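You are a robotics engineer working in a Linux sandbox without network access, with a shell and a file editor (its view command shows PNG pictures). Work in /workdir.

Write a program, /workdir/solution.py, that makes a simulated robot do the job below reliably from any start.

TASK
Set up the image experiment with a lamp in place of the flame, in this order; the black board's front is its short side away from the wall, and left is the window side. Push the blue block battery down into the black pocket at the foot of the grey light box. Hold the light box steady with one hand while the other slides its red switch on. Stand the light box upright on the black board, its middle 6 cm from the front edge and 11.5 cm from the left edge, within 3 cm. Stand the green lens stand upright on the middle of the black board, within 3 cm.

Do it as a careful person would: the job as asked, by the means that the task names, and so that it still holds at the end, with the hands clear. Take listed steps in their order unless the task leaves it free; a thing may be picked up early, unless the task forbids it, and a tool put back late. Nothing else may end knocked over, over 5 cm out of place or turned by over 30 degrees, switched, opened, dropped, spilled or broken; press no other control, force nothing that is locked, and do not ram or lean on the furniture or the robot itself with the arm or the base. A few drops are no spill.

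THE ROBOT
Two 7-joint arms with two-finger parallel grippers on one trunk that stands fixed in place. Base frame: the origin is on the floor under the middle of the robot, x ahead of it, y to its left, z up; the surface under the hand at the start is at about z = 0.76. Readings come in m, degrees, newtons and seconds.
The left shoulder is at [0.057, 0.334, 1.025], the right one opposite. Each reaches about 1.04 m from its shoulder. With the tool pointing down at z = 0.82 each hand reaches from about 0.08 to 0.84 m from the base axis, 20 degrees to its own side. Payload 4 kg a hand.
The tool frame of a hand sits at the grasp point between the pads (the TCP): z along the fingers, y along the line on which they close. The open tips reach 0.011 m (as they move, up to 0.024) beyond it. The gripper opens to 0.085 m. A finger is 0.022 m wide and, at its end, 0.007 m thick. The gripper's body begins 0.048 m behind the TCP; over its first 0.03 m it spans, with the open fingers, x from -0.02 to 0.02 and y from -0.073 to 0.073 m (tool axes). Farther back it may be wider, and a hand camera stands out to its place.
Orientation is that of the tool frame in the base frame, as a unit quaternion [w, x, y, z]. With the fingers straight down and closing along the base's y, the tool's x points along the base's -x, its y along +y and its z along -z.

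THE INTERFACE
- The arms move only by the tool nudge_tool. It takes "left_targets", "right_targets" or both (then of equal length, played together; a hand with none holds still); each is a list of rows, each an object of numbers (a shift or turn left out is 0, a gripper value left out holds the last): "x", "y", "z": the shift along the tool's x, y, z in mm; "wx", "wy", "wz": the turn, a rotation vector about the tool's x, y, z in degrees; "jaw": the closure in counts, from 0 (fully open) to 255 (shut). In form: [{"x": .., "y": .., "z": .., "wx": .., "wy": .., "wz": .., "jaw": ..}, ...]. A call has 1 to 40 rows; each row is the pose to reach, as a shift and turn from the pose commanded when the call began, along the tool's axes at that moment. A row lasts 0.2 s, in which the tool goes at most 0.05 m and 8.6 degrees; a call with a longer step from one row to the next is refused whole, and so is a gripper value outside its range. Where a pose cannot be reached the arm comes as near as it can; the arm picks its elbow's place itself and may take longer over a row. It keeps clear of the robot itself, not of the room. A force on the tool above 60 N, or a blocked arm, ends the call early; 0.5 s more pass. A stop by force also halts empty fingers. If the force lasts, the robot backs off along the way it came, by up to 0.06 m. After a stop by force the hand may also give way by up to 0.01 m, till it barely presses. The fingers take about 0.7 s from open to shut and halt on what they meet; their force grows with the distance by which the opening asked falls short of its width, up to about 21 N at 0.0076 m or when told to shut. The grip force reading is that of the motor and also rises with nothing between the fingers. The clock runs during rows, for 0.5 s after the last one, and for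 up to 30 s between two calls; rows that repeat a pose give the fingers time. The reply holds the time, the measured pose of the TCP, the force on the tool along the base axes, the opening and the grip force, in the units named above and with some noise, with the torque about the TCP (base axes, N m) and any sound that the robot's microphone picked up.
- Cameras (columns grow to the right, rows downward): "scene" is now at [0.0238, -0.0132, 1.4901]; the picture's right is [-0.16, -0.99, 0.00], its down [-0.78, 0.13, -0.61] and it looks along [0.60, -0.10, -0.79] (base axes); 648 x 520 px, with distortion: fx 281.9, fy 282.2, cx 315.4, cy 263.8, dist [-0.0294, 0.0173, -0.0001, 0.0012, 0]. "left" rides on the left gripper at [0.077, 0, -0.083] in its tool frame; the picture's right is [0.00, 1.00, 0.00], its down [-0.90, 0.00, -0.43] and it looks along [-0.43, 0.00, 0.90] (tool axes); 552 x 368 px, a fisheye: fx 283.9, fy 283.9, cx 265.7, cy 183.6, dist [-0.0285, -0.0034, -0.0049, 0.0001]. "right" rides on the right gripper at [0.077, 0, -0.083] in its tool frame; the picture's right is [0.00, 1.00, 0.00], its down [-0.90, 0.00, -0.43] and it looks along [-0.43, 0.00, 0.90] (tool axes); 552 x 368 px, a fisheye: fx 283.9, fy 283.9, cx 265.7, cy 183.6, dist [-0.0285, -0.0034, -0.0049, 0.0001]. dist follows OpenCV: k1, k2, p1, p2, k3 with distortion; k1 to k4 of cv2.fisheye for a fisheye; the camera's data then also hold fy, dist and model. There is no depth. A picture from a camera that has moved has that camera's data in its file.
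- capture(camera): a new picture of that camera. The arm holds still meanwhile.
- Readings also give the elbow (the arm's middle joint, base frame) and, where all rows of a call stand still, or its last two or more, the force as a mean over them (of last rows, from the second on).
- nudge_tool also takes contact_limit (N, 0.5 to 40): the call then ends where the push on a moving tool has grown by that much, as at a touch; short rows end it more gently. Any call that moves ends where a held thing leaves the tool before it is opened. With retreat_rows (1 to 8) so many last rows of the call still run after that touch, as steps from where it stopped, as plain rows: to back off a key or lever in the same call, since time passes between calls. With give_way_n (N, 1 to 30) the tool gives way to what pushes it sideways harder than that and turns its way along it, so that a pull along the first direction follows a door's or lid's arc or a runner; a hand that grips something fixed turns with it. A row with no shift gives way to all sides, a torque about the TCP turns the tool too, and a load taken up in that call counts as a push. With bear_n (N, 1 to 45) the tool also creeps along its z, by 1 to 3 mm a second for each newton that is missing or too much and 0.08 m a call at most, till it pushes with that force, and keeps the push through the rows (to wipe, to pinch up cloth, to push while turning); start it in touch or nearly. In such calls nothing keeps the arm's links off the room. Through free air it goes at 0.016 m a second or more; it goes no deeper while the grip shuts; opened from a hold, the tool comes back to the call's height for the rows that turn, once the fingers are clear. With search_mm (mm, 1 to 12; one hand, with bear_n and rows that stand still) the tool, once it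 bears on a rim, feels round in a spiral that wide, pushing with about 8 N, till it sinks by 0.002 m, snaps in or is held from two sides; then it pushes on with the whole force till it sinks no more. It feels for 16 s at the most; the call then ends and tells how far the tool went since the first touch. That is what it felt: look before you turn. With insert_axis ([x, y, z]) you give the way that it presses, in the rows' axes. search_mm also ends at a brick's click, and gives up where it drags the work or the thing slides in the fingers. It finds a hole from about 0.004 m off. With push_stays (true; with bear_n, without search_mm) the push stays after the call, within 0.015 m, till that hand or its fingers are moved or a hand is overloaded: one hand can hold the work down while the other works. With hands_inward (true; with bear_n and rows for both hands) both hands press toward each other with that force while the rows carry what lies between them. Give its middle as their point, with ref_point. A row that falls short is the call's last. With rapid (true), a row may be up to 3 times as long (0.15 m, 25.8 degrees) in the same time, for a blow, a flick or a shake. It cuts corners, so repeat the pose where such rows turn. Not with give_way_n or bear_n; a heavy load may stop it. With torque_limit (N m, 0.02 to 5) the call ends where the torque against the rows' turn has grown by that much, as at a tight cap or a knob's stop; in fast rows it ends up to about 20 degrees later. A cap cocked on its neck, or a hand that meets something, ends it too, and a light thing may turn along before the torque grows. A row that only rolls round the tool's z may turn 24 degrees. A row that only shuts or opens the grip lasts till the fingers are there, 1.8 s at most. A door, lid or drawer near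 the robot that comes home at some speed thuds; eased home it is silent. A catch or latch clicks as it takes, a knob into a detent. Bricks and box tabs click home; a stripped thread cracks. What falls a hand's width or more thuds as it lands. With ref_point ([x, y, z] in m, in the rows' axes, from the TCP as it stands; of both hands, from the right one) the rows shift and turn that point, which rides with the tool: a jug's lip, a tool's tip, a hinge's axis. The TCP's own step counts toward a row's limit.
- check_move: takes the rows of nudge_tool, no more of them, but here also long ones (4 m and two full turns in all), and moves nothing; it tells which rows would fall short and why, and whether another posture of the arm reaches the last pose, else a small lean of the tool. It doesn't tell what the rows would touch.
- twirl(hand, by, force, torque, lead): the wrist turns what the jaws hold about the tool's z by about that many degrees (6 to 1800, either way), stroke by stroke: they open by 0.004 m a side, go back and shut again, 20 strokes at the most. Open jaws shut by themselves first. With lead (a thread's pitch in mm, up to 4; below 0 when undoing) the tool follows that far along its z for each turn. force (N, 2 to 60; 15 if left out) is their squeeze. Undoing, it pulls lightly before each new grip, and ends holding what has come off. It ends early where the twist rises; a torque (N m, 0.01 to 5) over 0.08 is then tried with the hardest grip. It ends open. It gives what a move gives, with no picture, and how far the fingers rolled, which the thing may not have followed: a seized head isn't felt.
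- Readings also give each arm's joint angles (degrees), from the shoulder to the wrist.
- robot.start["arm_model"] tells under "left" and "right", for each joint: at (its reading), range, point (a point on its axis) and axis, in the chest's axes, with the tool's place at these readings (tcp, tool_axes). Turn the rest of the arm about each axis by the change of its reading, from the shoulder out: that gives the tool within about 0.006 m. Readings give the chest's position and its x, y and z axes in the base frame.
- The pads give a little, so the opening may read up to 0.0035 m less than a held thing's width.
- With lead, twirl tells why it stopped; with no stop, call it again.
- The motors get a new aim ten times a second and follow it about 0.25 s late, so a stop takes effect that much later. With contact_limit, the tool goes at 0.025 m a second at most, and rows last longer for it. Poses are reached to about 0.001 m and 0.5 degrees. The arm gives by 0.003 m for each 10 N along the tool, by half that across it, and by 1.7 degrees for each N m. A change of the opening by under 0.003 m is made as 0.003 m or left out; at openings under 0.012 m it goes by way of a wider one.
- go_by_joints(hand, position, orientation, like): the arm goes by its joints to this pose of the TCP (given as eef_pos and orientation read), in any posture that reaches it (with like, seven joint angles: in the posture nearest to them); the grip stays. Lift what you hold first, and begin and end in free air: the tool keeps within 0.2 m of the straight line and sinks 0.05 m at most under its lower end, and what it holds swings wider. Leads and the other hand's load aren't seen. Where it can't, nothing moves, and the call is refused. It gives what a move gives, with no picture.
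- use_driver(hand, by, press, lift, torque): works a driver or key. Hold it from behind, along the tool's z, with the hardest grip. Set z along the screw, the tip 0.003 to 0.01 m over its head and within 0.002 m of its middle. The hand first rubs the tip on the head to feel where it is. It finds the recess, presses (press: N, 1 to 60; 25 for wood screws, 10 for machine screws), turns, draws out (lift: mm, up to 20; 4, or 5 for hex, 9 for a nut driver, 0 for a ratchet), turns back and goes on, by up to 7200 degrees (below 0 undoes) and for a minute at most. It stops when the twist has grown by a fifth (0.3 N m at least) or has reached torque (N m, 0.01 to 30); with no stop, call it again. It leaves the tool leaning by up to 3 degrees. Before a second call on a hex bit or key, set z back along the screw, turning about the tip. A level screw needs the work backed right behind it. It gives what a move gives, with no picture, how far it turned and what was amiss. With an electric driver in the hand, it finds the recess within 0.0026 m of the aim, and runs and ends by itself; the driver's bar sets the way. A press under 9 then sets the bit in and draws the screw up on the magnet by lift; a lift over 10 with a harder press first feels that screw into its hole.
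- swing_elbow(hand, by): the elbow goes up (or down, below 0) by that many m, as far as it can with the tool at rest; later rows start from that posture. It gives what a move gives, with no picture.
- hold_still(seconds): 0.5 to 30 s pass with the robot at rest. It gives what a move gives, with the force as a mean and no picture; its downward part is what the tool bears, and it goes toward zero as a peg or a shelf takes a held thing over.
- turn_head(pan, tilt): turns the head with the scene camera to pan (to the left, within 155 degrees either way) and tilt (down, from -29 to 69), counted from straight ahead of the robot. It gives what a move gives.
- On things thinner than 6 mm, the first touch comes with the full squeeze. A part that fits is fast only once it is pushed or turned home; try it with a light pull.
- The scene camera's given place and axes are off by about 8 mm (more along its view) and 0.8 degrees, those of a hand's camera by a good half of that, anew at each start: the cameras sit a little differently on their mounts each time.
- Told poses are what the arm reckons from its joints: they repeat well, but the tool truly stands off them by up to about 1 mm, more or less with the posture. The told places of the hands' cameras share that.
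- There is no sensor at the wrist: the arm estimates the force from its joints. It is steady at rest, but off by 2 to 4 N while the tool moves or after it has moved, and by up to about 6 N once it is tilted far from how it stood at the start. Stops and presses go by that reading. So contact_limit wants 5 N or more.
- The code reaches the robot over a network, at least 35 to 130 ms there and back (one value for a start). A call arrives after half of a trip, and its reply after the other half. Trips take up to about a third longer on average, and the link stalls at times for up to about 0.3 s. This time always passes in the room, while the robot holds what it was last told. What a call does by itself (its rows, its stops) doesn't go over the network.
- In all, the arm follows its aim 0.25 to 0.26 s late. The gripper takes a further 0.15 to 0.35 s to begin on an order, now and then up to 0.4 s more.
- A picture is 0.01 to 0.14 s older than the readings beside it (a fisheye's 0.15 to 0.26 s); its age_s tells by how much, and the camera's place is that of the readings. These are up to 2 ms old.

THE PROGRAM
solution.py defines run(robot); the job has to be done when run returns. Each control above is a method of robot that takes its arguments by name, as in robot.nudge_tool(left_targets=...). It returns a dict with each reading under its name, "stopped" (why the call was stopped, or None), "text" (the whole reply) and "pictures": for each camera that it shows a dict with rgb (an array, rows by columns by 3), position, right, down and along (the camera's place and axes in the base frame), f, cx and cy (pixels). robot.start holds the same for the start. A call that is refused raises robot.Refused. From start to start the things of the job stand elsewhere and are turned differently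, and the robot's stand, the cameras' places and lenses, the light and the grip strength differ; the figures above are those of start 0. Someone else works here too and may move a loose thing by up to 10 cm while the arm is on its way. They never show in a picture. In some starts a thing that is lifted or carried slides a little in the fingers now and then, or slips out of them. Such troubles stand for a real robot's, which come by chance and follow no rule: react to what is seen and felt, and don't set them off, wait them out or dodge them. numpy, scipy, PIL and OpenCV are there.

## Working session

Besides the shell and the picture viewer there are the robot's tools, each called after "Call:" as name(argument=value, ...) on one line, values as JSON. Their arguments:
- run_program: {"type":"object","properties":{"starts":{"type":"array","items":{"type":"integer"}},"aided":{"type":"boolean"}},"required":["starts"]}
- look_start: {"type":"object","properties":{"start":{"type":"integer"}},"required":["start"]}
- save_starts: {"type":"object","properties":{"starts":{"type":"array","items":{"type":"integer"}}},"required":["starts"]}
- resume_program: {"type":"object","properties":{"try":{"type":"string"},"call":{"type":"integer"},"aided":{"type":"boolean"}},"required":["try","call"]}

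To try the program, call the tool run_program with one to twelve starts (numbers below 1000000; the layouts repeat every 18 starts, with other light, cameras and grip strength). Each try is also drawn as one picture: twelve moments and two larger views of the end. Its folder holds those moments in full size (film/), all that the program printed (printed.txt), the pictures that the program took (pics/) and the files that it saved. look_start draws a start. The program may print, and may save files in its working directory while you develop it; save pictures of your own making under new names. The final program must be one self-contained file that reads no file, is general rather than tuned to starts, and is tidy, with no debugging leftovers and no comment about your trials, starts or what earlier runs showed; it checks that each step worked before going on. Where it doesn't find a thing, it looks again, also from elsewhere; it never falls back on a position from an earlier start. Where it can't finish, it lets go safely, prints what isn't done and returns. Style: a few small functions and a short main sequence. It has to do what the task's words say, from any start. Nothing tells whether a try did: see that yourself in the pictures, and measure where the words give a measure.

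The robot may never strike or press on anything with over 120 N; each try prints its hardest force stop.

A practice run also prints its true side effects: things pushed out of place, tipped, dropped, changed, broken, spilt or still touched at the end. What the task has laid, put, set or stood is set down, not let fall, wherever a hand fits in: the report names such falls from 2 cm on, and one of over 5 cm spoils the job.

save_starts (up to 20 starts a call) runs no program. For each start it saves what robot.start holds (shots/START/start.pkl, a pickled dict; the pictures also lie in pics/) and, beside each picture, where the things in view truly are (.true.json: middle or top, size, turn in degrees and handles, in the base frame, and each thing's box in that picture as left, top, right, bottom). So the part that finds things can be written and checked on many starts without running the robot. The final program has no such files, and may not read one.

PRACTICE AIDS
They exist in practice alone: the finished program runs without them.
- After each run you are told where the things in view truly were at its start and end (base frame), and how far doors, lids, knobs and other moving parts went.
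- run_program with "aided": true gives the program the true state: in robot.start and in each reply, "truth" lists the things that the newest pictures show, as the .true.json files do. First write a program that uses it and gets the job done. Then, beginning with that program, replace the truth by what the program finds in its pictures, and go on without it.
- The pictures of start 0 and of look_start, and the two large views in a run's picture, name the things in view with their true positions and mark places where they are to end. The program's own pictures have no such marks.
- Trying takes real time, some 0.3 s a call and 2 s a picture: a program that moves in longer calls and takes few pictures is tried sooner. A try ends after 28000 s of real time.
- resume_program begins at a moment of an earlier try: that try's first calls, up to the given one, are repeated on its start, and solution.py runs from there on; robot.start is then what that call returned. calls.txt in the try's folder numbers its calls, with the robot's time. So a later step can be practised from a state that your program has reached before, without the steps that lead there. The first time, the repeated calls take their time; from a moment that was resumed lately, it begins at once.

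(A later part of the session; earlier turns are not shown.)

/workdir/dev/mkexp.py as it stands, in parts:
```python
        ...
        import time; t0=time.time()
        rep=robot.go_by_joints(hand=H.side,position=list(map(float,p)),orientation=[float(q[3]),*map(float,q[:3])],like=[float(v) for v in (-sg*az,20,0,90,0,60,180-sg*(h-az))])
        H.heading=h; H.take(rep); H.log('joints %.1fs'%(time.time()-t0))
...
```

View /tmp/a.png

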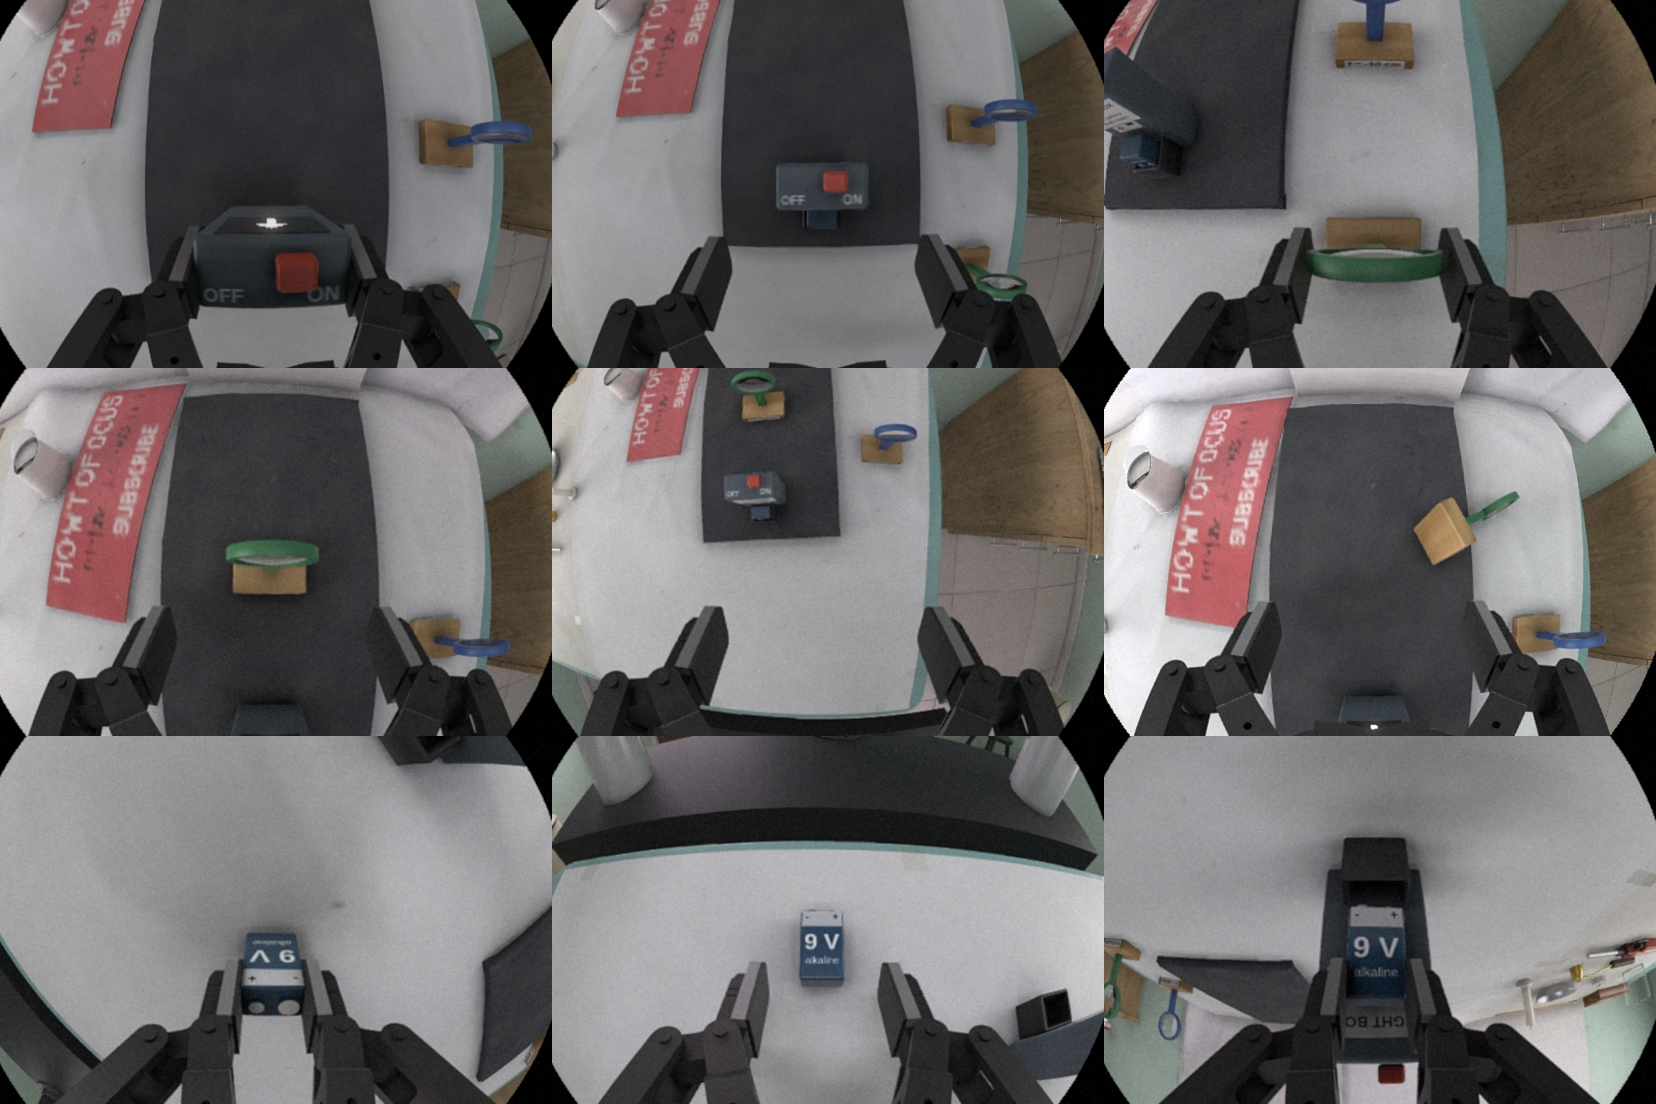

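```bash
cd /workdir; cat > dev/p1_shapes.py <<'E'
"""Set up the image experiment: battery in, lamp on, light box and lens stand on the board.

Things are found by fitting their outlines to the hand cameras' pictures. Every step is a
loop of looking and acting, so a thing that was moved or has slipped is simply found again.
The light box's label asks for the battery studs down, so the battery is turned over first.

Poses are 4x4 matrices in the base frame, in m; angles are in degrees; shapes are given in mm.
"""
import itertools
from collections import namedtuple

import cv2
import numpy as np
from scipy.spatial import ConvexHull
from scipy.spatial.transform import Rotation

TABLE = 0.76
UP = np.array([0.0, 0.0, 1.0])


class Trouble(Exception):
    """Something didn't go as planned, so the step has to be taken up afresh."""


# ---------------------------------------------------------------- geometry

def pose(place=(0, 0, 0), turn=(0, 0, 0)):
    """The pose at a place, turned by a rotation vector."""
    matrix = np.eye(4)
    matrix[:3, :3] = cv2.Rodrigues(np.radians(np.array(turn, float)))[0]
    matrix[:3, 3] = place
    return matrix


def apply(matrix, points):
    return np.asarray(points) @ matrix[:3, :3].T + matrix[:3, 3]


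def between(first, second):
    """The second pose as seen from the first."""
    return np.linalg.inv(first) @ second


def raised(matrix, height):
    return pose(UP * height) @ matrix


def altered(matrix, change):
    """A pose shifted by change[:3] and turned about its origin by change[3:], in base axes."""
    result = pose(turn=change[3:]) @ matrix
    result[:3, 3] = matrix[:3, 3] + change[:3]
    return result


def rotation_vector(matrix):
    return Rotation.from_matrix(matrix[:3, :3]).as_rotvec(degrees=True)


def close(first, second, distance, angle):
    step = between(first, second)
    return np.linalg.norm(step[:3, 3]) < distance and np.linalg.norm(rotation_vector(step)) < angle


def azimuth(direction):
    return np.degrees(np.arctan2(direction[1], direction[0]))


def wrap(angle):
    return (angle + 180) % 360 - 180


def unit(vectors):
    return vectors / np.linalg.norm(vectors, axis=-1, keepdims=True)


# ---------------------------------------------------------------- shapes

# A tone is the mix of red, green and blue that drops across an outline, from inside to outside.
DARK, LIGHT, UNSEEN = np.full(3, -1 / 3), np.full(3, 1 / 3), np.zeros(3)
RED, GREEN, BLUE = np.array([[1, -0.5, -0.5], [-1, 0.7, -0.4], [-1, -0.3, 0.7]])
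WOOD, NAVY, SLATE = np.array([[0.8, -0.2, -1], [-0.9, -0.2, 0.3], [-1.6, 0.2, 1.1]])


class Part:
    """A convex piece of a thing or of the hand."""

    def __init__(self, corners, tone=DARK):
        self.corners, self.tone = np.array(corners) / 1000, tone
        self.planes = np.unique(ConvexHull(self.corners).equations.round(7), axis=0)
        mixes = np.random.default_rng(0).dirichlet(np.full(len(corners), 1 / len(corners)), 60)
        self.cloud = np.vstack([self.corners, mixes @ self.corners])

    def distance(self, points):
        """How far at least each point is from this part; negative inside."""
        return (points @ self.planes[:, :3].T + self.planes[:, 3]).max(-1)

    def hides(self, eye, points):
        """Which points lie in or behind this part, seen from the eye."""
        rate = (points - eye) @ self.planes[:, :3].T + 1e-12
        crossing = -(self.planes @ np.r_[eye, 1]) / rate
        enter = np.where(rate < 0, crossing, -np.inf).max(1)
        leave = np.where(rate > 0, crossing, np.inf).min(1)
        return (enter < leave) & (enter < 0.997) & (leave > 0)

    def rim(self, eye, spacing):
        """Evenly spaced points on the part's outline, and the outline's direction at each."""
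        rays = self.corners - eye
        along = unit(rays.mean(0))
        across = unit(np.cross(along, (0.3, 0.5, 0.81)))
        flat = rays @ np.c_[across, np.cross(along, across)] / np.abs(rays @ along)[:, None]
        loop = self.corners[cv2.convexHull(np.float32(1000 * flat), returnPoints=False)[:, 0]]
        sides = np.roll(loop, -1, 0) - loop
        marks = np.r_[0, np.cumsum(np.linalg.norm(np.cross(sides, along), axis=1))]
        at = np.arange(spacing / 2, marks[-1], spacing)
        k = np.searchsorted(marks, at) - 1
        return loop[k] + sides[k] * ((at - marks[k]) / np.diff(marks)[k])[:, None], unit(sides[k])


def block(xs, ys, zs, tone=DARK, bevel=0.0):
    corners = np.array(list(itertools.product(xs, ys, zs)), float)
    inward = bevel * np.sign(corners.mean(0) - corners)
    return Part(np.unique(np.vstack([corners + inward * (1 - e) for e in np.eye(3)]), axis=0), tone)


def disc(radius, ys, height, tone):
    angles = np.linspace(0, 2 * np.pi, 24, endpoint=False)
    return Part([(radius * np.cos(a), y, height + radius * np.sin(a)) for a in angles for y in ys], tone)


# The coloured patch that a thing is spotted by: its colour's measure, its place and its area.
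Mark = namedtuple("Mark", "tint place area")


class Thing:
    """A thing's parts in its own frame. It is held by the first part, `hold` above its middle.

    `falls` are the turns that lay it down; `jaw_costs` rate a grip along its x, y and z.
    """

    def __init__(self, name, parts, mark=None, falls=(), hold=0, jaw_costs=(0, 2, 4)):
        self.name, self.parts, self.mark, self.hold, self.jaw_costs = name, parts, mark, hold, jaw_costs
        self.cloud = np.vstack([part.cloud for part in parts])
        self.size = np.linalg.norm(np.ptp(self.cloud, axis=0))
        self.middle, self.widths = parts[0].corners.mean(0), np.ptp(parts[0].corners, axis=0)
        self.rests = [self.grounded(pose(turn=turn), 0) for turn in [(0, 0, 0), *falls]]

    def grounded(self, at, floor):
        """The pose raised or lowered so that the thing touches a level floor."""
        return raised(at, floor - apply(at, self.cloud)[:, 2].min())

    def outline(self, eye):
        """Points, directions and tones of the parts' outlines, as far as the eye sees them."""
        rims = [part.rim(eye, self.size / 45) for part in self.parts]
        points, directions = (np.vstack(column) for column in zip(*rims))
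        owner = np.repeat(np.arange(len(rims)), [len(rim[0]) for rim in rims])
        tones = np.array([part.tone for part in self.parts])[owner]
        hidden = np.any([part.hides(eye, points) & (owner != k) for k, part in enumerate(self.parts)], 0)
        seen = tones.any(1) & ~hidden
        return points[seen], directions[seen], tones[seen]


def redness(r, g, b):
    return (r - np.maximum(g, b)) / (r + g + 0.1)


def greenness(r, g, b):
    return 2 * (g - np.maximum(r, b)) / (r + g + 0.1)


def blueness(r, g, b):
    return 1.3 * (b - r) / (r + b + 0.1)


def light_box(switch_x, tone):
    """x runs from OFF to ON, y from the pocket to the arrow; the origin is under the body."""
    return Thing("light box", [
        block((-30, 30), (-15, 15), (0, 116), tone, bevel=1.9),
        block((-17.6, 17.6), (-41.6, -15), (0, 28.5), bevel=0.6),
        block((switch_x - 7, switch_x + 7), (-2.8, 9), (116, 128), RED, bevel=1.2),
        block((-25.3, 25.3), (-15.2, -15.1), (66.7, 103.4), LIGHT),
        block((-22.3, 22.3), (15.1, 15.6), (68.2, 112.7)),
    ], Mark(redness, np.array([switch_x, 3, 123]) / 1000, 220e-6),
        falls=[(-90, 0, 0), (107, 0, 0), (0, 90, 0), (0, -90, 0)], hold=0.038, jaw_costs=(0, 2, 999))


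def lens_stand(name, tone, tint):
    """The ring stands in the x-z plane; the origin is under the foot."""
    return Thing(name, [
        disc(29, (-4, 4), 91, tone),
        block((-5, 5), (-4, 4), (14, 62), tone),
        block((-33, 33), (-22, 22), (0, 14), WOOD, bevel=0.6),
    ], Mark(tint, 0.084 * UP, 900e-6), falls=[(101, 0, 0), (0, 92.5, 0)], hold=-0.003, jaw_costs=(0, 40, 999))


# x runs from the + stud to the - stud and z toward the studs; the origin is in the middle.
BATTERY = Thing("battery", [
    block((-13.2, 13.2), (-8.7, 8.7), (-24.2, 21.2), NAVY, bevel=0.8),
    block((-12, 12), (8.75, 8.8), (9.6, 20), LIGHT),
    block((-12, 12), (-8.8, -8.75), (9.6, 20), LIGHT),
    block((-9.2, 10.5), (-3.5, 3.5), (21.2, 24.4), UNSEEN),
], Mark(blueness, -0.002 * UP, 800e-6), falls=[(90, 0, 0), (0, 90, 0), (180, 0, 0)], hold=0.008)
BOX, LIT_BOX = light_box(-8, DARK), light_box(8, SLATE)
LENS = lens_stand("green lens stand", GREEN, greenness)
OTHER_LENS = lens_stand("blue lens stand", BLUE, blueness)
# x runs from the front toward the wall; the origin is under the middle.
BOARD = Thing("black board", [block((-216, 216), (-110, 110), (0, 15))])
# The battery in the light box's frame: studs down on the pocket's floor, + under the + sign.
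SEAT = pose((0, -0.0288, 0.0285), (180, 0, 0))


def gripper(width):
    """The fingers, their links and the palm in the tool frame, at that opening."""
    inner = 500 * width - 1
    fingers = [block((-11.5, 11.5), (s * inner, s * (inner + 11)), (-25, 24 - 0.006 * inner ** 2))
               for s in (-1, 1)]
    links = [Part([(x, s * y, z) for x in (-20, 20)
                   for y, z in ((inner + 3, -22), (inner + 25, -15), (10, -55), (66, -55))]) for s in (-1, 1)]
    return fingers + links + [block((-22, 22), (-45, 45), (-80, -46))]


CAMERA_AND_WRIST = [block((30, 100), (-50, 50), (-125, -72)), block((-45, 45), (-45, 45), (-200, -80)),
                    block((-45, 45), (-45, 45), (-330, -200))]
E
cat > dev/p2_vision.py <<'E'


# ---------------------------------------------------------------- seeing

Fit = namedtuple("Fit", "pose quality edges")
Edges = namedtuple("Edges", "points pixels normals weights")
# How far a fit may shift and turn a pose; HELD is in the tool's axes.
RESTING = np.diag([0.02, 0.02, 0.0003, 0.1, 0.1, 15])
LEANING = np.diag([0.02, 0.02, 0.004, 8, 8, 15])
HELD = np.diag([0.005, 0.003, 0.005, 1.5, 8, 1.5])


class View:
    """One picture of a hand's fisheye camera, with the table's white scaled to 1.

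    `mount` corrects the camera's told pose; `blockers` are (thing, pose, parts) that hide things.
    """

    def __init__(self, picture, mount, blockers):
        axes = np.c_[picture["right"], picture["down"], picture["along"]]
        self.told = pose(picture["position"], rotation_vector(axes))
        self.camera, self.blockers = self.told @ mount, blockers
        self.focal = np.array([picture["f"], picture["fy"]])
        self.centre = np.array([picture["cx"], picture["cy"]])
        self.bend = np.r_[np.array(picture["dist"])[::-1], 1]
        image = cv2.GaussianBlur(np.float32(picture["rgb"]), (0, 0), 0.7)
        level = image.min(2)
        self.image = image / np.median(image[level >= np.percentile(level, 65)], axis=0)

    @property
    def eye(self):
        return self.camera[:3, 3]

    def project(self, points, camera=None):
        local = apply(np.linalg.inv(self.camera if camera is None else camera), points)
        off = np.linalg.norm(local[..., :2], axis=-1, keepdims=True) + 1e-12
        angle = np.arctan2(off, local[..., 2:])
        return self.centre + self.focal * local[..., :2] / off * angle * np.polyval(self.bend, angle ** 2)

    def on_level(self, pixel, height):
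        """Where a pixel's ray meets the level plane at that height."""
        off = (pixel - self.centre) / self.focal
        angle = radius = np.linalg.norm(off) + 1e-12
        for _ in range(5):
            angle = radius / np.polyval(self.bend, angle ** 2)
        ray = self.camera[:3, :3] @ np.r_[off / radius * np.sin(angle), np.cos(angle)]
        return self.eye + ray * (height - self.eye[2]) / min(ray[2], -1e-3)

    def scale(self, point):
        """Pixels per metre at that point."""
        return self.focal[0] / np.linalg.norm(point - self.eye)

    def colours(self, pixels):
        grid = np.float32(pixels).reshape(-1, pixels.shape[-2], 2)
        found = cv2.remap(self.image, grid, None, cv2.INTER_LINEAR, borderMode=cv2.BORDER_REPLICATE)
        return found.reshape(*pixels.shape[:-1], 3)

    def shows(self, thing, points):
        """Which of a thing's points are in the picture and not behind something else."""
        pixels = self.project(points)
        seen = ((pixels > 3) & (pixels < np.array(self.image.shape[1::-1]) - 4)).all(1)
        seen &= np.linalg.norm(pixels - self.centre, axis=1) < 0.93 * self.focal[0]
        for other, at, parts in self.blockers:
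            if other is not thing:
                eye, local = (apply(np.linalg.inv(at), p) for p in (self.eye, points))
                seen &= ~np.any([part.hides(eye, local) for part in parts], 0)
        return seen

    def outline(self, thing, at):
        """The outline in view: points, pixels, outward normals, tones, and how far it's to be trusted."""
        points, directions, tones = thing.outline(apply(np.linalg.inv(at), self.eye))
        keep = self.shows(thing, apply(at, points))
        pixels, ahead = (self.project(apply(at, points[keep] + d)) for d in (0, 1e-4 * directions[keep]))
        trust = min(1, 0.5 + keep.mean()) if keep.sum() > max(12, 0.3 * len(keep)) else 0
        return points[keep], pixels, unit(ahead - pixels)[:, ::-1] * (1, -1), tones[keep], trust


def solve(residuals, x, tolerance):
    """Robust least squares, from x on, for parameters that are expected within 1 of zero."""
    for _ in range(3):
        r = residuals(x)
        slope = np.array([(residuals(x + e) - r) / 1e-3 for e in 1e-3 * np.eye(len(x))])
        weighted = slope / (tolerance ** 2 + r ** 2)
        x = x - np.linalg.solve(weighted @ slope.T + np.eye(len(x)), weighted @ r + x)
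    return x


def find_edges(view, thing, at, reach):
    """The picture's edges within reach (pixels) of the thing's outline; None if too little shows."""
    points, pixels, normals, tones, trust = view.outline(thing, at)
    if not trust:
        return None
    steps = np.arange(-reach - 1, reach + 1.01, 0.5)
    profile = (view.colours(pixels[:, None] + normals[:, None] * steps[:, None]) * tones[:, None]).sum(2)
    drop = profile[:, :-2] - profile[:, 2:]
    before, here, after, steps = drop[:, :-2], drop[:, 1:-1], drop[:, 2:], steps[2:-2]
    peaks = here * ((here >= before) & (here >= after))
    best = np.arange(len(points)), np.argmax(peaks * np.exp(-(steps / reach) ** 2), 1)
    bulge = np.maximum(2 * here - before - after, 1e-6)[best]
    offsets = steps[best[1]] + np.clip(0.25 * (after - before)[best] / bulge, -0.5, 0.5)
    weights = trust * np.clip((peaks[best] - 0.015) / 0.03, 0, 1)
    return Edges(points, pixels + normals * offsets[:, None], normals, weights)


def misses(view, edges, at, camera=None):
    """How far (pixels) the outline at that pose lies from the edges that were found."""
    return ((view.project(apply(at, edges.points), camera) - edges.pixels) * edges.normals).sum(1)


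def refine(view, thing, guess, leeway):
    """Pull a guessed pose onto the picture's edges. Quality is the share of the outline that fits."""
    x, scale = np.zeros(6), view.scale(apply(guess, thing.middle))
    for reach in np.geomspace(max(5, 0.05 * thing.size * scale), 2, 4).round():
        edges = find_edges(view, thing, altered(guess, leeway @ x), reach)
        if edges is None:
            return Fit(guess, 0, None)
        x = solve(lambda y: edges.weights * misses(view, edges, altered(guess, leeway @ y)), x, reach / 4)
    at, tolerance = altered(guess, leeway @ x), max(0.7, 0.0006 * scale)
    return Fit(at, np.mean(edges.weights * np.exp(-0.5 * (misses(view, edges, at) / tolerance) ** 2)), edges)


def best_shift(view, thing, at):
    """The outline's contrast at its best small shift across the view, and the pose so shifted."""
    _, pixels, normals, tones, trust = view.outline(thing, at)
    if not trust:
        return 0, at
    middle = apply(at, thing.middle)
    step = max(1.2, view.scale(middle) * thing.size / 45)
    shifts = step * (np.indices((9, 9)).reshape(2, -1).T - 4)
    inside, outside = (view.colours(pixels + shifts[:, None] + s * step * normals) for s in (-1, 1))
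    scores = trust * np.clip(((inside - outside) * tones).sum(2) / 0.2, -0.5, 1).mean(1)
    moved = view.on_level(view.project(middle) + shifts[scores.argmax()], middle[2])
    return scores.max(), pose(moved - middle) @ at


def best_of(fits):
    return max(fits, key=lambda fit: fit.quality, default=Fit(None, 0, None))


def best_fit(view, thing, guesses, leeway):
    """Rank guessed poses by contrast, refine the most promising, and return the best fit."""
    ranked = sorted((best_shift(view, thing, at) for at in guesses), key=lambda pair: -pair[0])
    return best_of(refine(view, thing, at, leeway) for score, at in ranked[:8] if score > 0.15)


def patches(view, thing):
    """Pixels at the middle of patches that have the colour and about the size of a thing's mark."""
    tint, found = thing.mark.tint(*view.image.transpose(2, 0, 1)), []
    for level in (0.3, 0.2, 0.11):
        mask = cv2.morphologyEx(np.uint8(tint > level), cv2.MORPH_CLOSE, np.ones((3, 3)))
        _, _, stats, middles = cv2.connectedComponentsWithStats(mask)
        for area, pixel in zip(stats[1:, 4], middles[1:]):
            place = view.on_level(pixel, TABLE + 0.02)
            scale = view.scale(place)
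            if (area > 5 and 0.2 < area / scale ** 2 / thing.mark.area < 5
                    and 0.1 < place[0] < 1.1 and abs(place[1]) < 0.6 and view.shows(thing, place[None])[0]
                    and all(np.linalg.norm(pixel - other) > 0.007 * scale for other in found)):
                found.append(pixel)
    return found


def guesses_at(view, thing, pixel, rests, floor):
    """Poses all round, in each way of resting, that put the thing's mark on that pixel."""
    for rest, yaw in itertools.product(rests, range(0, 360, 12)):
        at = pose(UP * floor, (0, 0, yaw)) @ rest
        mark = apply(at, thing.mark.place)
        yield pose(view.on_level(pixel, mark[2]) - mark) @ at


def board_guesses():
    for x, y, yaw in itertools.product(np.arange(0.6, 1, 0.07), np.arange(-0.28, 0.3, 0.07), range(-24, 25, 8)):
        yield pose((x, y, TABLE), (0, 0, yaw))


def surface(view, thing, at, points):
    """The colours at points (mm) of a thing's surface, or None if they aren't all in view."""
    points = apply(at, np.array(points) / 1000)
    return view.colours(view.project(points)) if view.shows(thing, points).all() else None


def plus_lead(view, at):
    """How much more the battery's + end looks like a + than its - end does; 0 if it can't be read."""
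    eye = apply(np.linalg.inv(at), view.eye)
    grid = itertools.product((-8.2, 8.2), np.linspace(-2.4, 2.4, 13), np.linspace(14.6, 19, 12))
    colours = surface(view, BATTERY, at, [(x + dx, np.copysign(8.8, eye[1]), z) for x, dx, z in grid])
    if colours is None or abs(unit(eye)[1]) / np.linalg.norm(eye) < 2.8:
        return 0
    signs = colours.mean(1).reshape(2, 13, 12)
    rows = signs / np.percentile(signs, 85, axis=1, keepdims=True)
    stroke = (1 - rows.mean(2)).max(1)
    return stroke[0] - stroke[1]


def better_mount(views, fits, thing, mount):
    """The camera's mounting error that makes several views of one thing agree, and the thing's pose."""
    leeway, x = np.repeat([0.004, 0.7], 3), np.zeros(12)
    edges = [fit.edges for fit in fits]

    def unpack(y):
        return mount @ pose(*np.split(leeway * y[:6], 2)), altered(fits[-1].pose, RESTING @ y[6:])

    def residuals(y):
        trial, at = unpack(y)
        return np.concatenate([e.weights * misses(v, e, at, v.told @ trial) for v, e in zip(views, edges)])

    for tolerance in (4, 1.5, 0.7, 0.5):
        x = solve(residuals, x, tolerance)
        for view in views:
            view.camera = view.told @ unpack(x)[0]
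        edges = [find_edges(view, thing, unpack(x)[1], 2 + tolerance // 1) or e for view, e in zip(views, edges)]
    return unpack(x)
E
cat > dev/tv.py <<'E'
import sys,pickle,json,time,glob
exec(open('dev/p1_shapes.py').read()+open('dev/p2_vision.py').read())
LN='medium-focus convex lens stand'
def true_pose(t):
    n=t['name']; c=np.array(t['centre']); R=pose(turn=(0,0,t['yaw']))
    if n=='block battery':
        k=t['tilt']; return pose(c)@R@pose(turn=(k if k>20 else 0,0,0))
    if n=='light box': return pose(c)@R@pose((0,0.0135,-0.058))
    if n=='base board': return pose(c-[0,0,0.0075],(0,0,t['yaw']%180-90))
    return pose(c)@R@pose((0,0,-0.06))
def scene(l):
    T={t['name']:t for t in l['truth']}; at={}
    for n,th in (('block battery',BATTERY),('light box',BOX),(LN,LENS),('concave lens stand',OTHER_LENS),('base board',BOARD)):
        if n in T:
            if th is BOX and T.get('light box switch',{}).get('now',0)>0.008: th=LIT_BOX
            at[th]=true_pose(T[n])
    return at
def view_of(l,mount,at):
    tool=np.eye(4); tool[:3,:3]=l['R']; tool[:3,3]=l['p']
    return View(l['pic'],mount,[(None,tool,gripper(l['width']))]+[(th,a,th.parts) for th,a in at.items() if th is not BOARD]),tool
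def err(a,b):
    d=between(a,b); return '%5.1f %5.1f %5.1f r%4.1f'%(*(1000*(b[:3,3]-a[:3,3])),np.linalg.norm(rotation_vector(d)))
def calib(L,idx,th):
    vs,fs=[],[]
    for i in idx:
        at=scene(L[i]); v,_=view_of(L[i],np.eye(4),at); f=best_fit(v,th,[at[th]],LEANING); vs.append(v); fs.append(f)
    fs[-1]=best_fit(vs[-1],th,[at[th]],RESTING)
    m,p=better_mount(vs,fs,th,np.eye(4)); print('calib',[round(f.quality,2) for f in fs],(m[:3,3]*1000).round(1),rotation_vector(m).round(2),err(at[th],p),[round(refine(v,th,p,RESTING).quality,2) for v in vs])
    return m
if __name__=='__main__':
  for r in sys.argv[1:]:
    L=pickle.load(open(f'runs/{r}/log.pkl','rb'))
    M={'right':calib(L,range(12,17),BOX),'left':calib(L,(7,9,11,32,37,39),BOX) if 0 else None}
    for i,l in enumerate(L):
        if l['side']=='left': continue
        at=scene(l); v,tool=view_of(l,M['right'],at); out=[]
        for th,a in at.items():
            if th is OTHER_LENS: continue
            held=l['tag']=='held' and np.linalg.norm(apply(a,th.middle)-l['p'])<0.045
            g=altered(a,np.array([0.002,-0.002,0,0,0,3]))
            f=refine(v,th,altered(a,np.array([0,0,0.002,0,0,0])),np.kron(np.eye(2),tool[:3,:3])@HELD) if held else best_fit(v,th,[g],RESTING)
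            if f.quality>0: out.append('%s%s q%.2f %s'%(th.name[:3],'*' if held else ' ',f.quality,err(a,f.pose))+(' P%.2f'%plus_lead(v,f.pose) if th is BATTERY else ''))
        print('%2d'%i,' | '.join(out))
E
python dev/tv.py 006_start3
```

```text
calib [np.float64(0.86), np.float64(0.88), np.float64(0.56), np.float64(0.88), np.float64(0.75)] [-5.8 -2.6 -0.8] [-0.12  0.52 -0.91]  -1.4  -1.4   0.4 r 0.9 [np.float64(0.85), np.float64(0.87), np.float64(0.54), np.float64(0.88), np.float64(0.77)]
 0 bat  q0.76  -0.6   5.5  -0.1 r 1.5 P0.00
 1 bat  q0.70  -1.2   3.6  -0.1 r 1.0 P0.00 | lig  q0.77  -0.5   5.7   0.1 r 0.2 | bla  q0.71   2.6   6.4  -0.3 r 0.3
 2 bat  q0.70  -0.9   2.5  -0.1 r 0.9 P0.00 | lig  q0.84  -0.8   4.6  -0.0 r 0.5 | bla  q0.76   2.9   5.9  -0.3 r 0.5
 3 bat  q0.88  -0.6   1.9   0.3 r 0.8 P0.16
 4 bat* q0.87  -1.6   0.9  -1.4 r 1.5 P0.16
 5 bat* q0.87   0.2   1.9  -1.0 r 1.3 P0.00
 6 bat  q0.81  -0.4  -2.0  -0.4 r 1.3 P0.00
12 bat  q0.54   0.3  -2.7  -0.3 r 3.9 P0.00 | lig  q0.86  -1.7  -1.2  -0.6 r 0.8 | gre  q0.87   3.1  -0.7   0.0 r 0.8
13 bat  q0.62  -0.9  -3.2  -0.3 r 0.4 P0.00 | lig  q0.87  -1.0  -1.5  -0.1 r 0.7
14 bat  q0.79  -0.5  -0.1  -0.0 r 2.1 P0.00 | lig  q0.55  -1.8   1.5  -0.4 r 1.0 | bla  q0.79   3.0   6.3  -0.3 r 0.7
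15 bat  q0.47  -0.2  -3.7  -0.1 r 3.4 P0.00 | lig  q0.89  -1.1  -1.4  -0.1 r 1.3
16 bat  q0.85   1.4  -5.4  -0.2 r 0.8 P0.00 | lig  q0.76  -1.3  -1.4   0.4 r 1.2 | gre  q0.79   9.8 -10.4   0.5 r 0.8 | bla  q0.77   7.6   0.4  -0.0 r 1.3
17 bat  q0.57  -0.8  -1.7  -0.2 r 0.7 P0.00 | lig  q0.77  -2.2   1.3   0.1 r 0.9
18 bat  q0.86   0.0  -1.7  -0.3 r 0.6 P0.00
19 bat* q0.51   1.7  -1.5   1.1 r 3.3 P0.00
20 bat* q0.52 -15.0  -2.8   4.8 r 6.5 P0.00 | lig  q0.58  -7.3  -3.0  -0.6 r 3.1 | bla  q0.81  -1.3  -2.6  -0.1 r 0.8
21 bat  q0.84  -1.1  -1.7  -1.3 r 0.3 P0.14 | lig  q0.76  -3.5  -1.6  -0.9 r 1.1 | gre  q0.78   3.1  -2.7   0.4 r 3.1 | bla  q0.76  -4.3  -2.1  -0.4 r 0.3
22 bat  q0.89  -1.4  -1.0   0.6 r 0.5 P0.11
23 bat  q0.77  -0.4  -1.7  -0.3 r 0.4 P0.18
24 bat* q0.73  -3.6  -1.6  -3.9 r10.0 P0.19
25 bat* q0.37   1.4  -0.6   1.9 r12.8 P0.01 | lig  q0.75  -4.2  -1.5  -1.3 r 0.2 | gre  q0.69   7.2  -5.5   1.0 r 2.0 | bla  q0.80   2.9  -1.7  -0.2 r 0.4
26 bat* q0.31  -2.3  -0.9   3.5 r20.8 P-0.01 | lig  q0.80  -2.5  -1.3  -1.0 r 0.8 | gre  q0.87   3.6  -2.7   0.3 r 1.5 | bla  q0.77   1.6   3.4  -0.2 r 0.1
27 bat* q0.30  -2.6  -0.7   3.9 r18.1 P0.01 | lig  q0.78  -2.1  -0.9  -0.5 r 1.1 | gre  q0.82   4.9  -4.1   0.8 r 0.8 | bla  q0.78   4.0   1.2  -0.2 r 0.4
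28 bat* q0.21  -3.1  -0.8   3.7 r18.5 P0.00 | lig  q0.71  -2.3  -2.1  -0.7 r 1.2 | gre  q0.84   5.2  -6.8   0.2 r 0.5 | bla  q0.83   3.0   2.9  -0.1 r 1.2
29 gre  q0.00 -6225.4 8118.9 -270.6 r 3.0 | bla  q0.81   5.2   4.7   0.0 r 1.6
30 bat  q0.29   3.5  -3.0   0.1 r 2.2 P0.00 | lig  q0.82  -1.0  -1.3  -0.8 r 1.1 | gre  q0.81   7.3  -7.9   0.5 r 0.8 | bla  q0.80   4.2   3.9  -0.0 r 1.5
31 bat  q0.49   1.1   0.4   0.0 r 2.6 P0.00 | lig  q0.83  -3.5  -2.0  -0.5 r 0.6 | gre  q0.81   2.4  -2.1  -0.2 r 1.0 | bla  q0.82  -0.6   2.2  -0.1 r 0.4
33 bat  q0.48   2.5   0.9   0.0 r 1.3 P0.00 | lig  q0.71  -2.2  -0.8  -0.3 r 0.5 | gre  q0.84   3.6  -3.7   0.0 r 0.7 | bla  q0.85   1.6   1.5  -0.0 r 0.3
34 bat  q0.46   3.3   1.4   0.0 r 3.6 P0.00 | lig  q0.74  -1.0  -1.1  -0.2 r 0.8 | gre  q0.87   4.5  -4.1   0.1 r 0.7
35 bat  q0.64   2.8   0.4   0.0 r 2.1 P0.00 | lig  q0.69  -1.2  -1.0  -0.3 r 0.3 | gre  q0.79   4.3  -4.0   0.0 r 0.2 | bla  q0.71   2.5   2.8  -0.0 r 0.6
36 lig  q0.53  -1.0   4.9  -0.1 r 0.7 | gre  q0.80   3.6   3.2   0.0 r 0.6
38 lig  q0.65  -2.1   4.7  -0.1 r 0.3 | gre  q0.79   2.8   3.9   0.0 r 0.7
43 lig  q0.38   0.7   7.9  -0.0 r 1.1 | gre  q0.69   2.0   3.5   0.4 r 0.6 | bla  q0.76   0.7   7.2  -0.0 r 0.4
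44 bat  q0.34   4.5   3.3  -0.0 r 1.0 P0.00 | lig  q0.51  -0.6   5.0  -0.0 r 0.8 | gre  q0.80   1.2   1.9   0.1 r 0.6 | bla  q0.91   0.0   5.2  -0.2 r 0.5
45 bat  q0.39   4.2   3.0   0.0 r 2.0 P0.00 | lig  q0.47  -1.1   5.3   0.1 r 0.6 | gre  q0.82   0.2   2.4   0.5 r 0.6 | bla  q0.88  -0.8   5.4  -0.4 r 0.4
46 lig  q0.36  -0.6   4.7   0.0 r 0.2 | gre* q0.80   1.0   2.2   1.5 r 1.0 | bla  q0.76  -0.9   5.2  -0.1 r 0.4
47 gre* q0.68   0.9   1.4   0.9 r 1.1 | bla  q0.94   1.4   1.8  -0.1 r 0.4
48 gre  q0.28   1.7   1.4   0.0 r 0.1 | bla  q0.90   1.2   2.5  -0.1 r 0.3
49 bat  q0.50   2.9  -1.8   0.0 r 4.8 P0.00 | lig  q0.30  -0.6   4.3  -0.1 r 1.0 | gre  q0.34   0.2   4.6  -0.0 r 0.1 | bla  q0.88  -1.1   4.3  -0.4 r 0.4
```

```bash
cd /workdir; cat > dev/overlay.py <<'E'
def overlay(v,th,at,fit=None,half=70,z=4):
    c=v.project(apply(at,th.cloud.mean(0))); x0,y0=(c-half).round().astype(int)
    M=np.array([[z,0,-z*x0+(z-1)/2],[0,z,-z*y0+(z-1)/2]],float)
    im=cv2.warpAffine(np.uint8(np.clip(v.image*200,0,255)),M,(2*half*z,2*half*z),flags=cv2.INTER_CUBIC)
    P=lambda p:tuple((M[:,:2]@p+M[:,2]).round().astype(int).tolist())
    for p in v.outline(th,at)[1]: cv2.circle(im,P(p),1,(255,255,0),-1)
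    if fit is not None and fit.edges is not None:
        for p in v.project(apply(fit.pose,fit.edges.points)): cv2.circle(im,P(p),2,(0,255,255),-1)
        for p,w in zip(fit.edges.pixels,fit.edges.weights): cv2.circle(im,P(p),2,(255,0,0) if w>0.5 else (255,0,255),-1 if w>0.5 else 1)
        cv2.putText(im,'%.2f'%fit.quality,(5,20),0,0.7,(255,0,0),2)
    return im
def sheet(ims,cols,name='/tmp/a.png'):
    from PIL import Image
    ims=list(ims)+[0*ims[0]]*(-len(ims)%cols)
    Image.fromarray(np.vstack([np.hstack(ims[k:k+cols]) for k in range(0,len(ims),cols)])).save(name)
E
cat > /tmp/t.py <<'E'
import sys; sys.argv=sys.argv[:1]
exec(open('dev/tv.py').read()+open('dev/overlay.py').read())
L=pickle.load(open('runs/006_start3/log.pkl','rb')); m=calib(L,range(12,17),BOX); ims=[]
for i,th,held in ((19,BATTERY,1),(20,BATTERY,1),(25,BATTERY,1),(48,LENS,0),(49,LENS,0),(49,LIT_BOX,0)):
    at=scene(L[i]); v,tool=view_of(L[i],m,at); a=at[th]
    f=refine(v,th,a,np.kron(np.eye(2),tool[:3,:3])@HELD) if held else best_fit(v,th,[a],RESTING)
    ims.append(overlay(v,th,a,f,66))
sheet(ims,3)
E
python /tmp/t.py
```

```text
calib [np.float64(0.86), np.float64(0.88), np.float64(0.56), np.float64(0.88), np.float64(0.75)] [-5.8 -2.6 -0.8] [-0.12  0.52 -0.91]  -1.4  -1.4   0.4 r 0.9 [np.float64(0.85), np.float64(0.87), np.float64(0.54), np.float64(0.88), np.float64(0.77)]
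```

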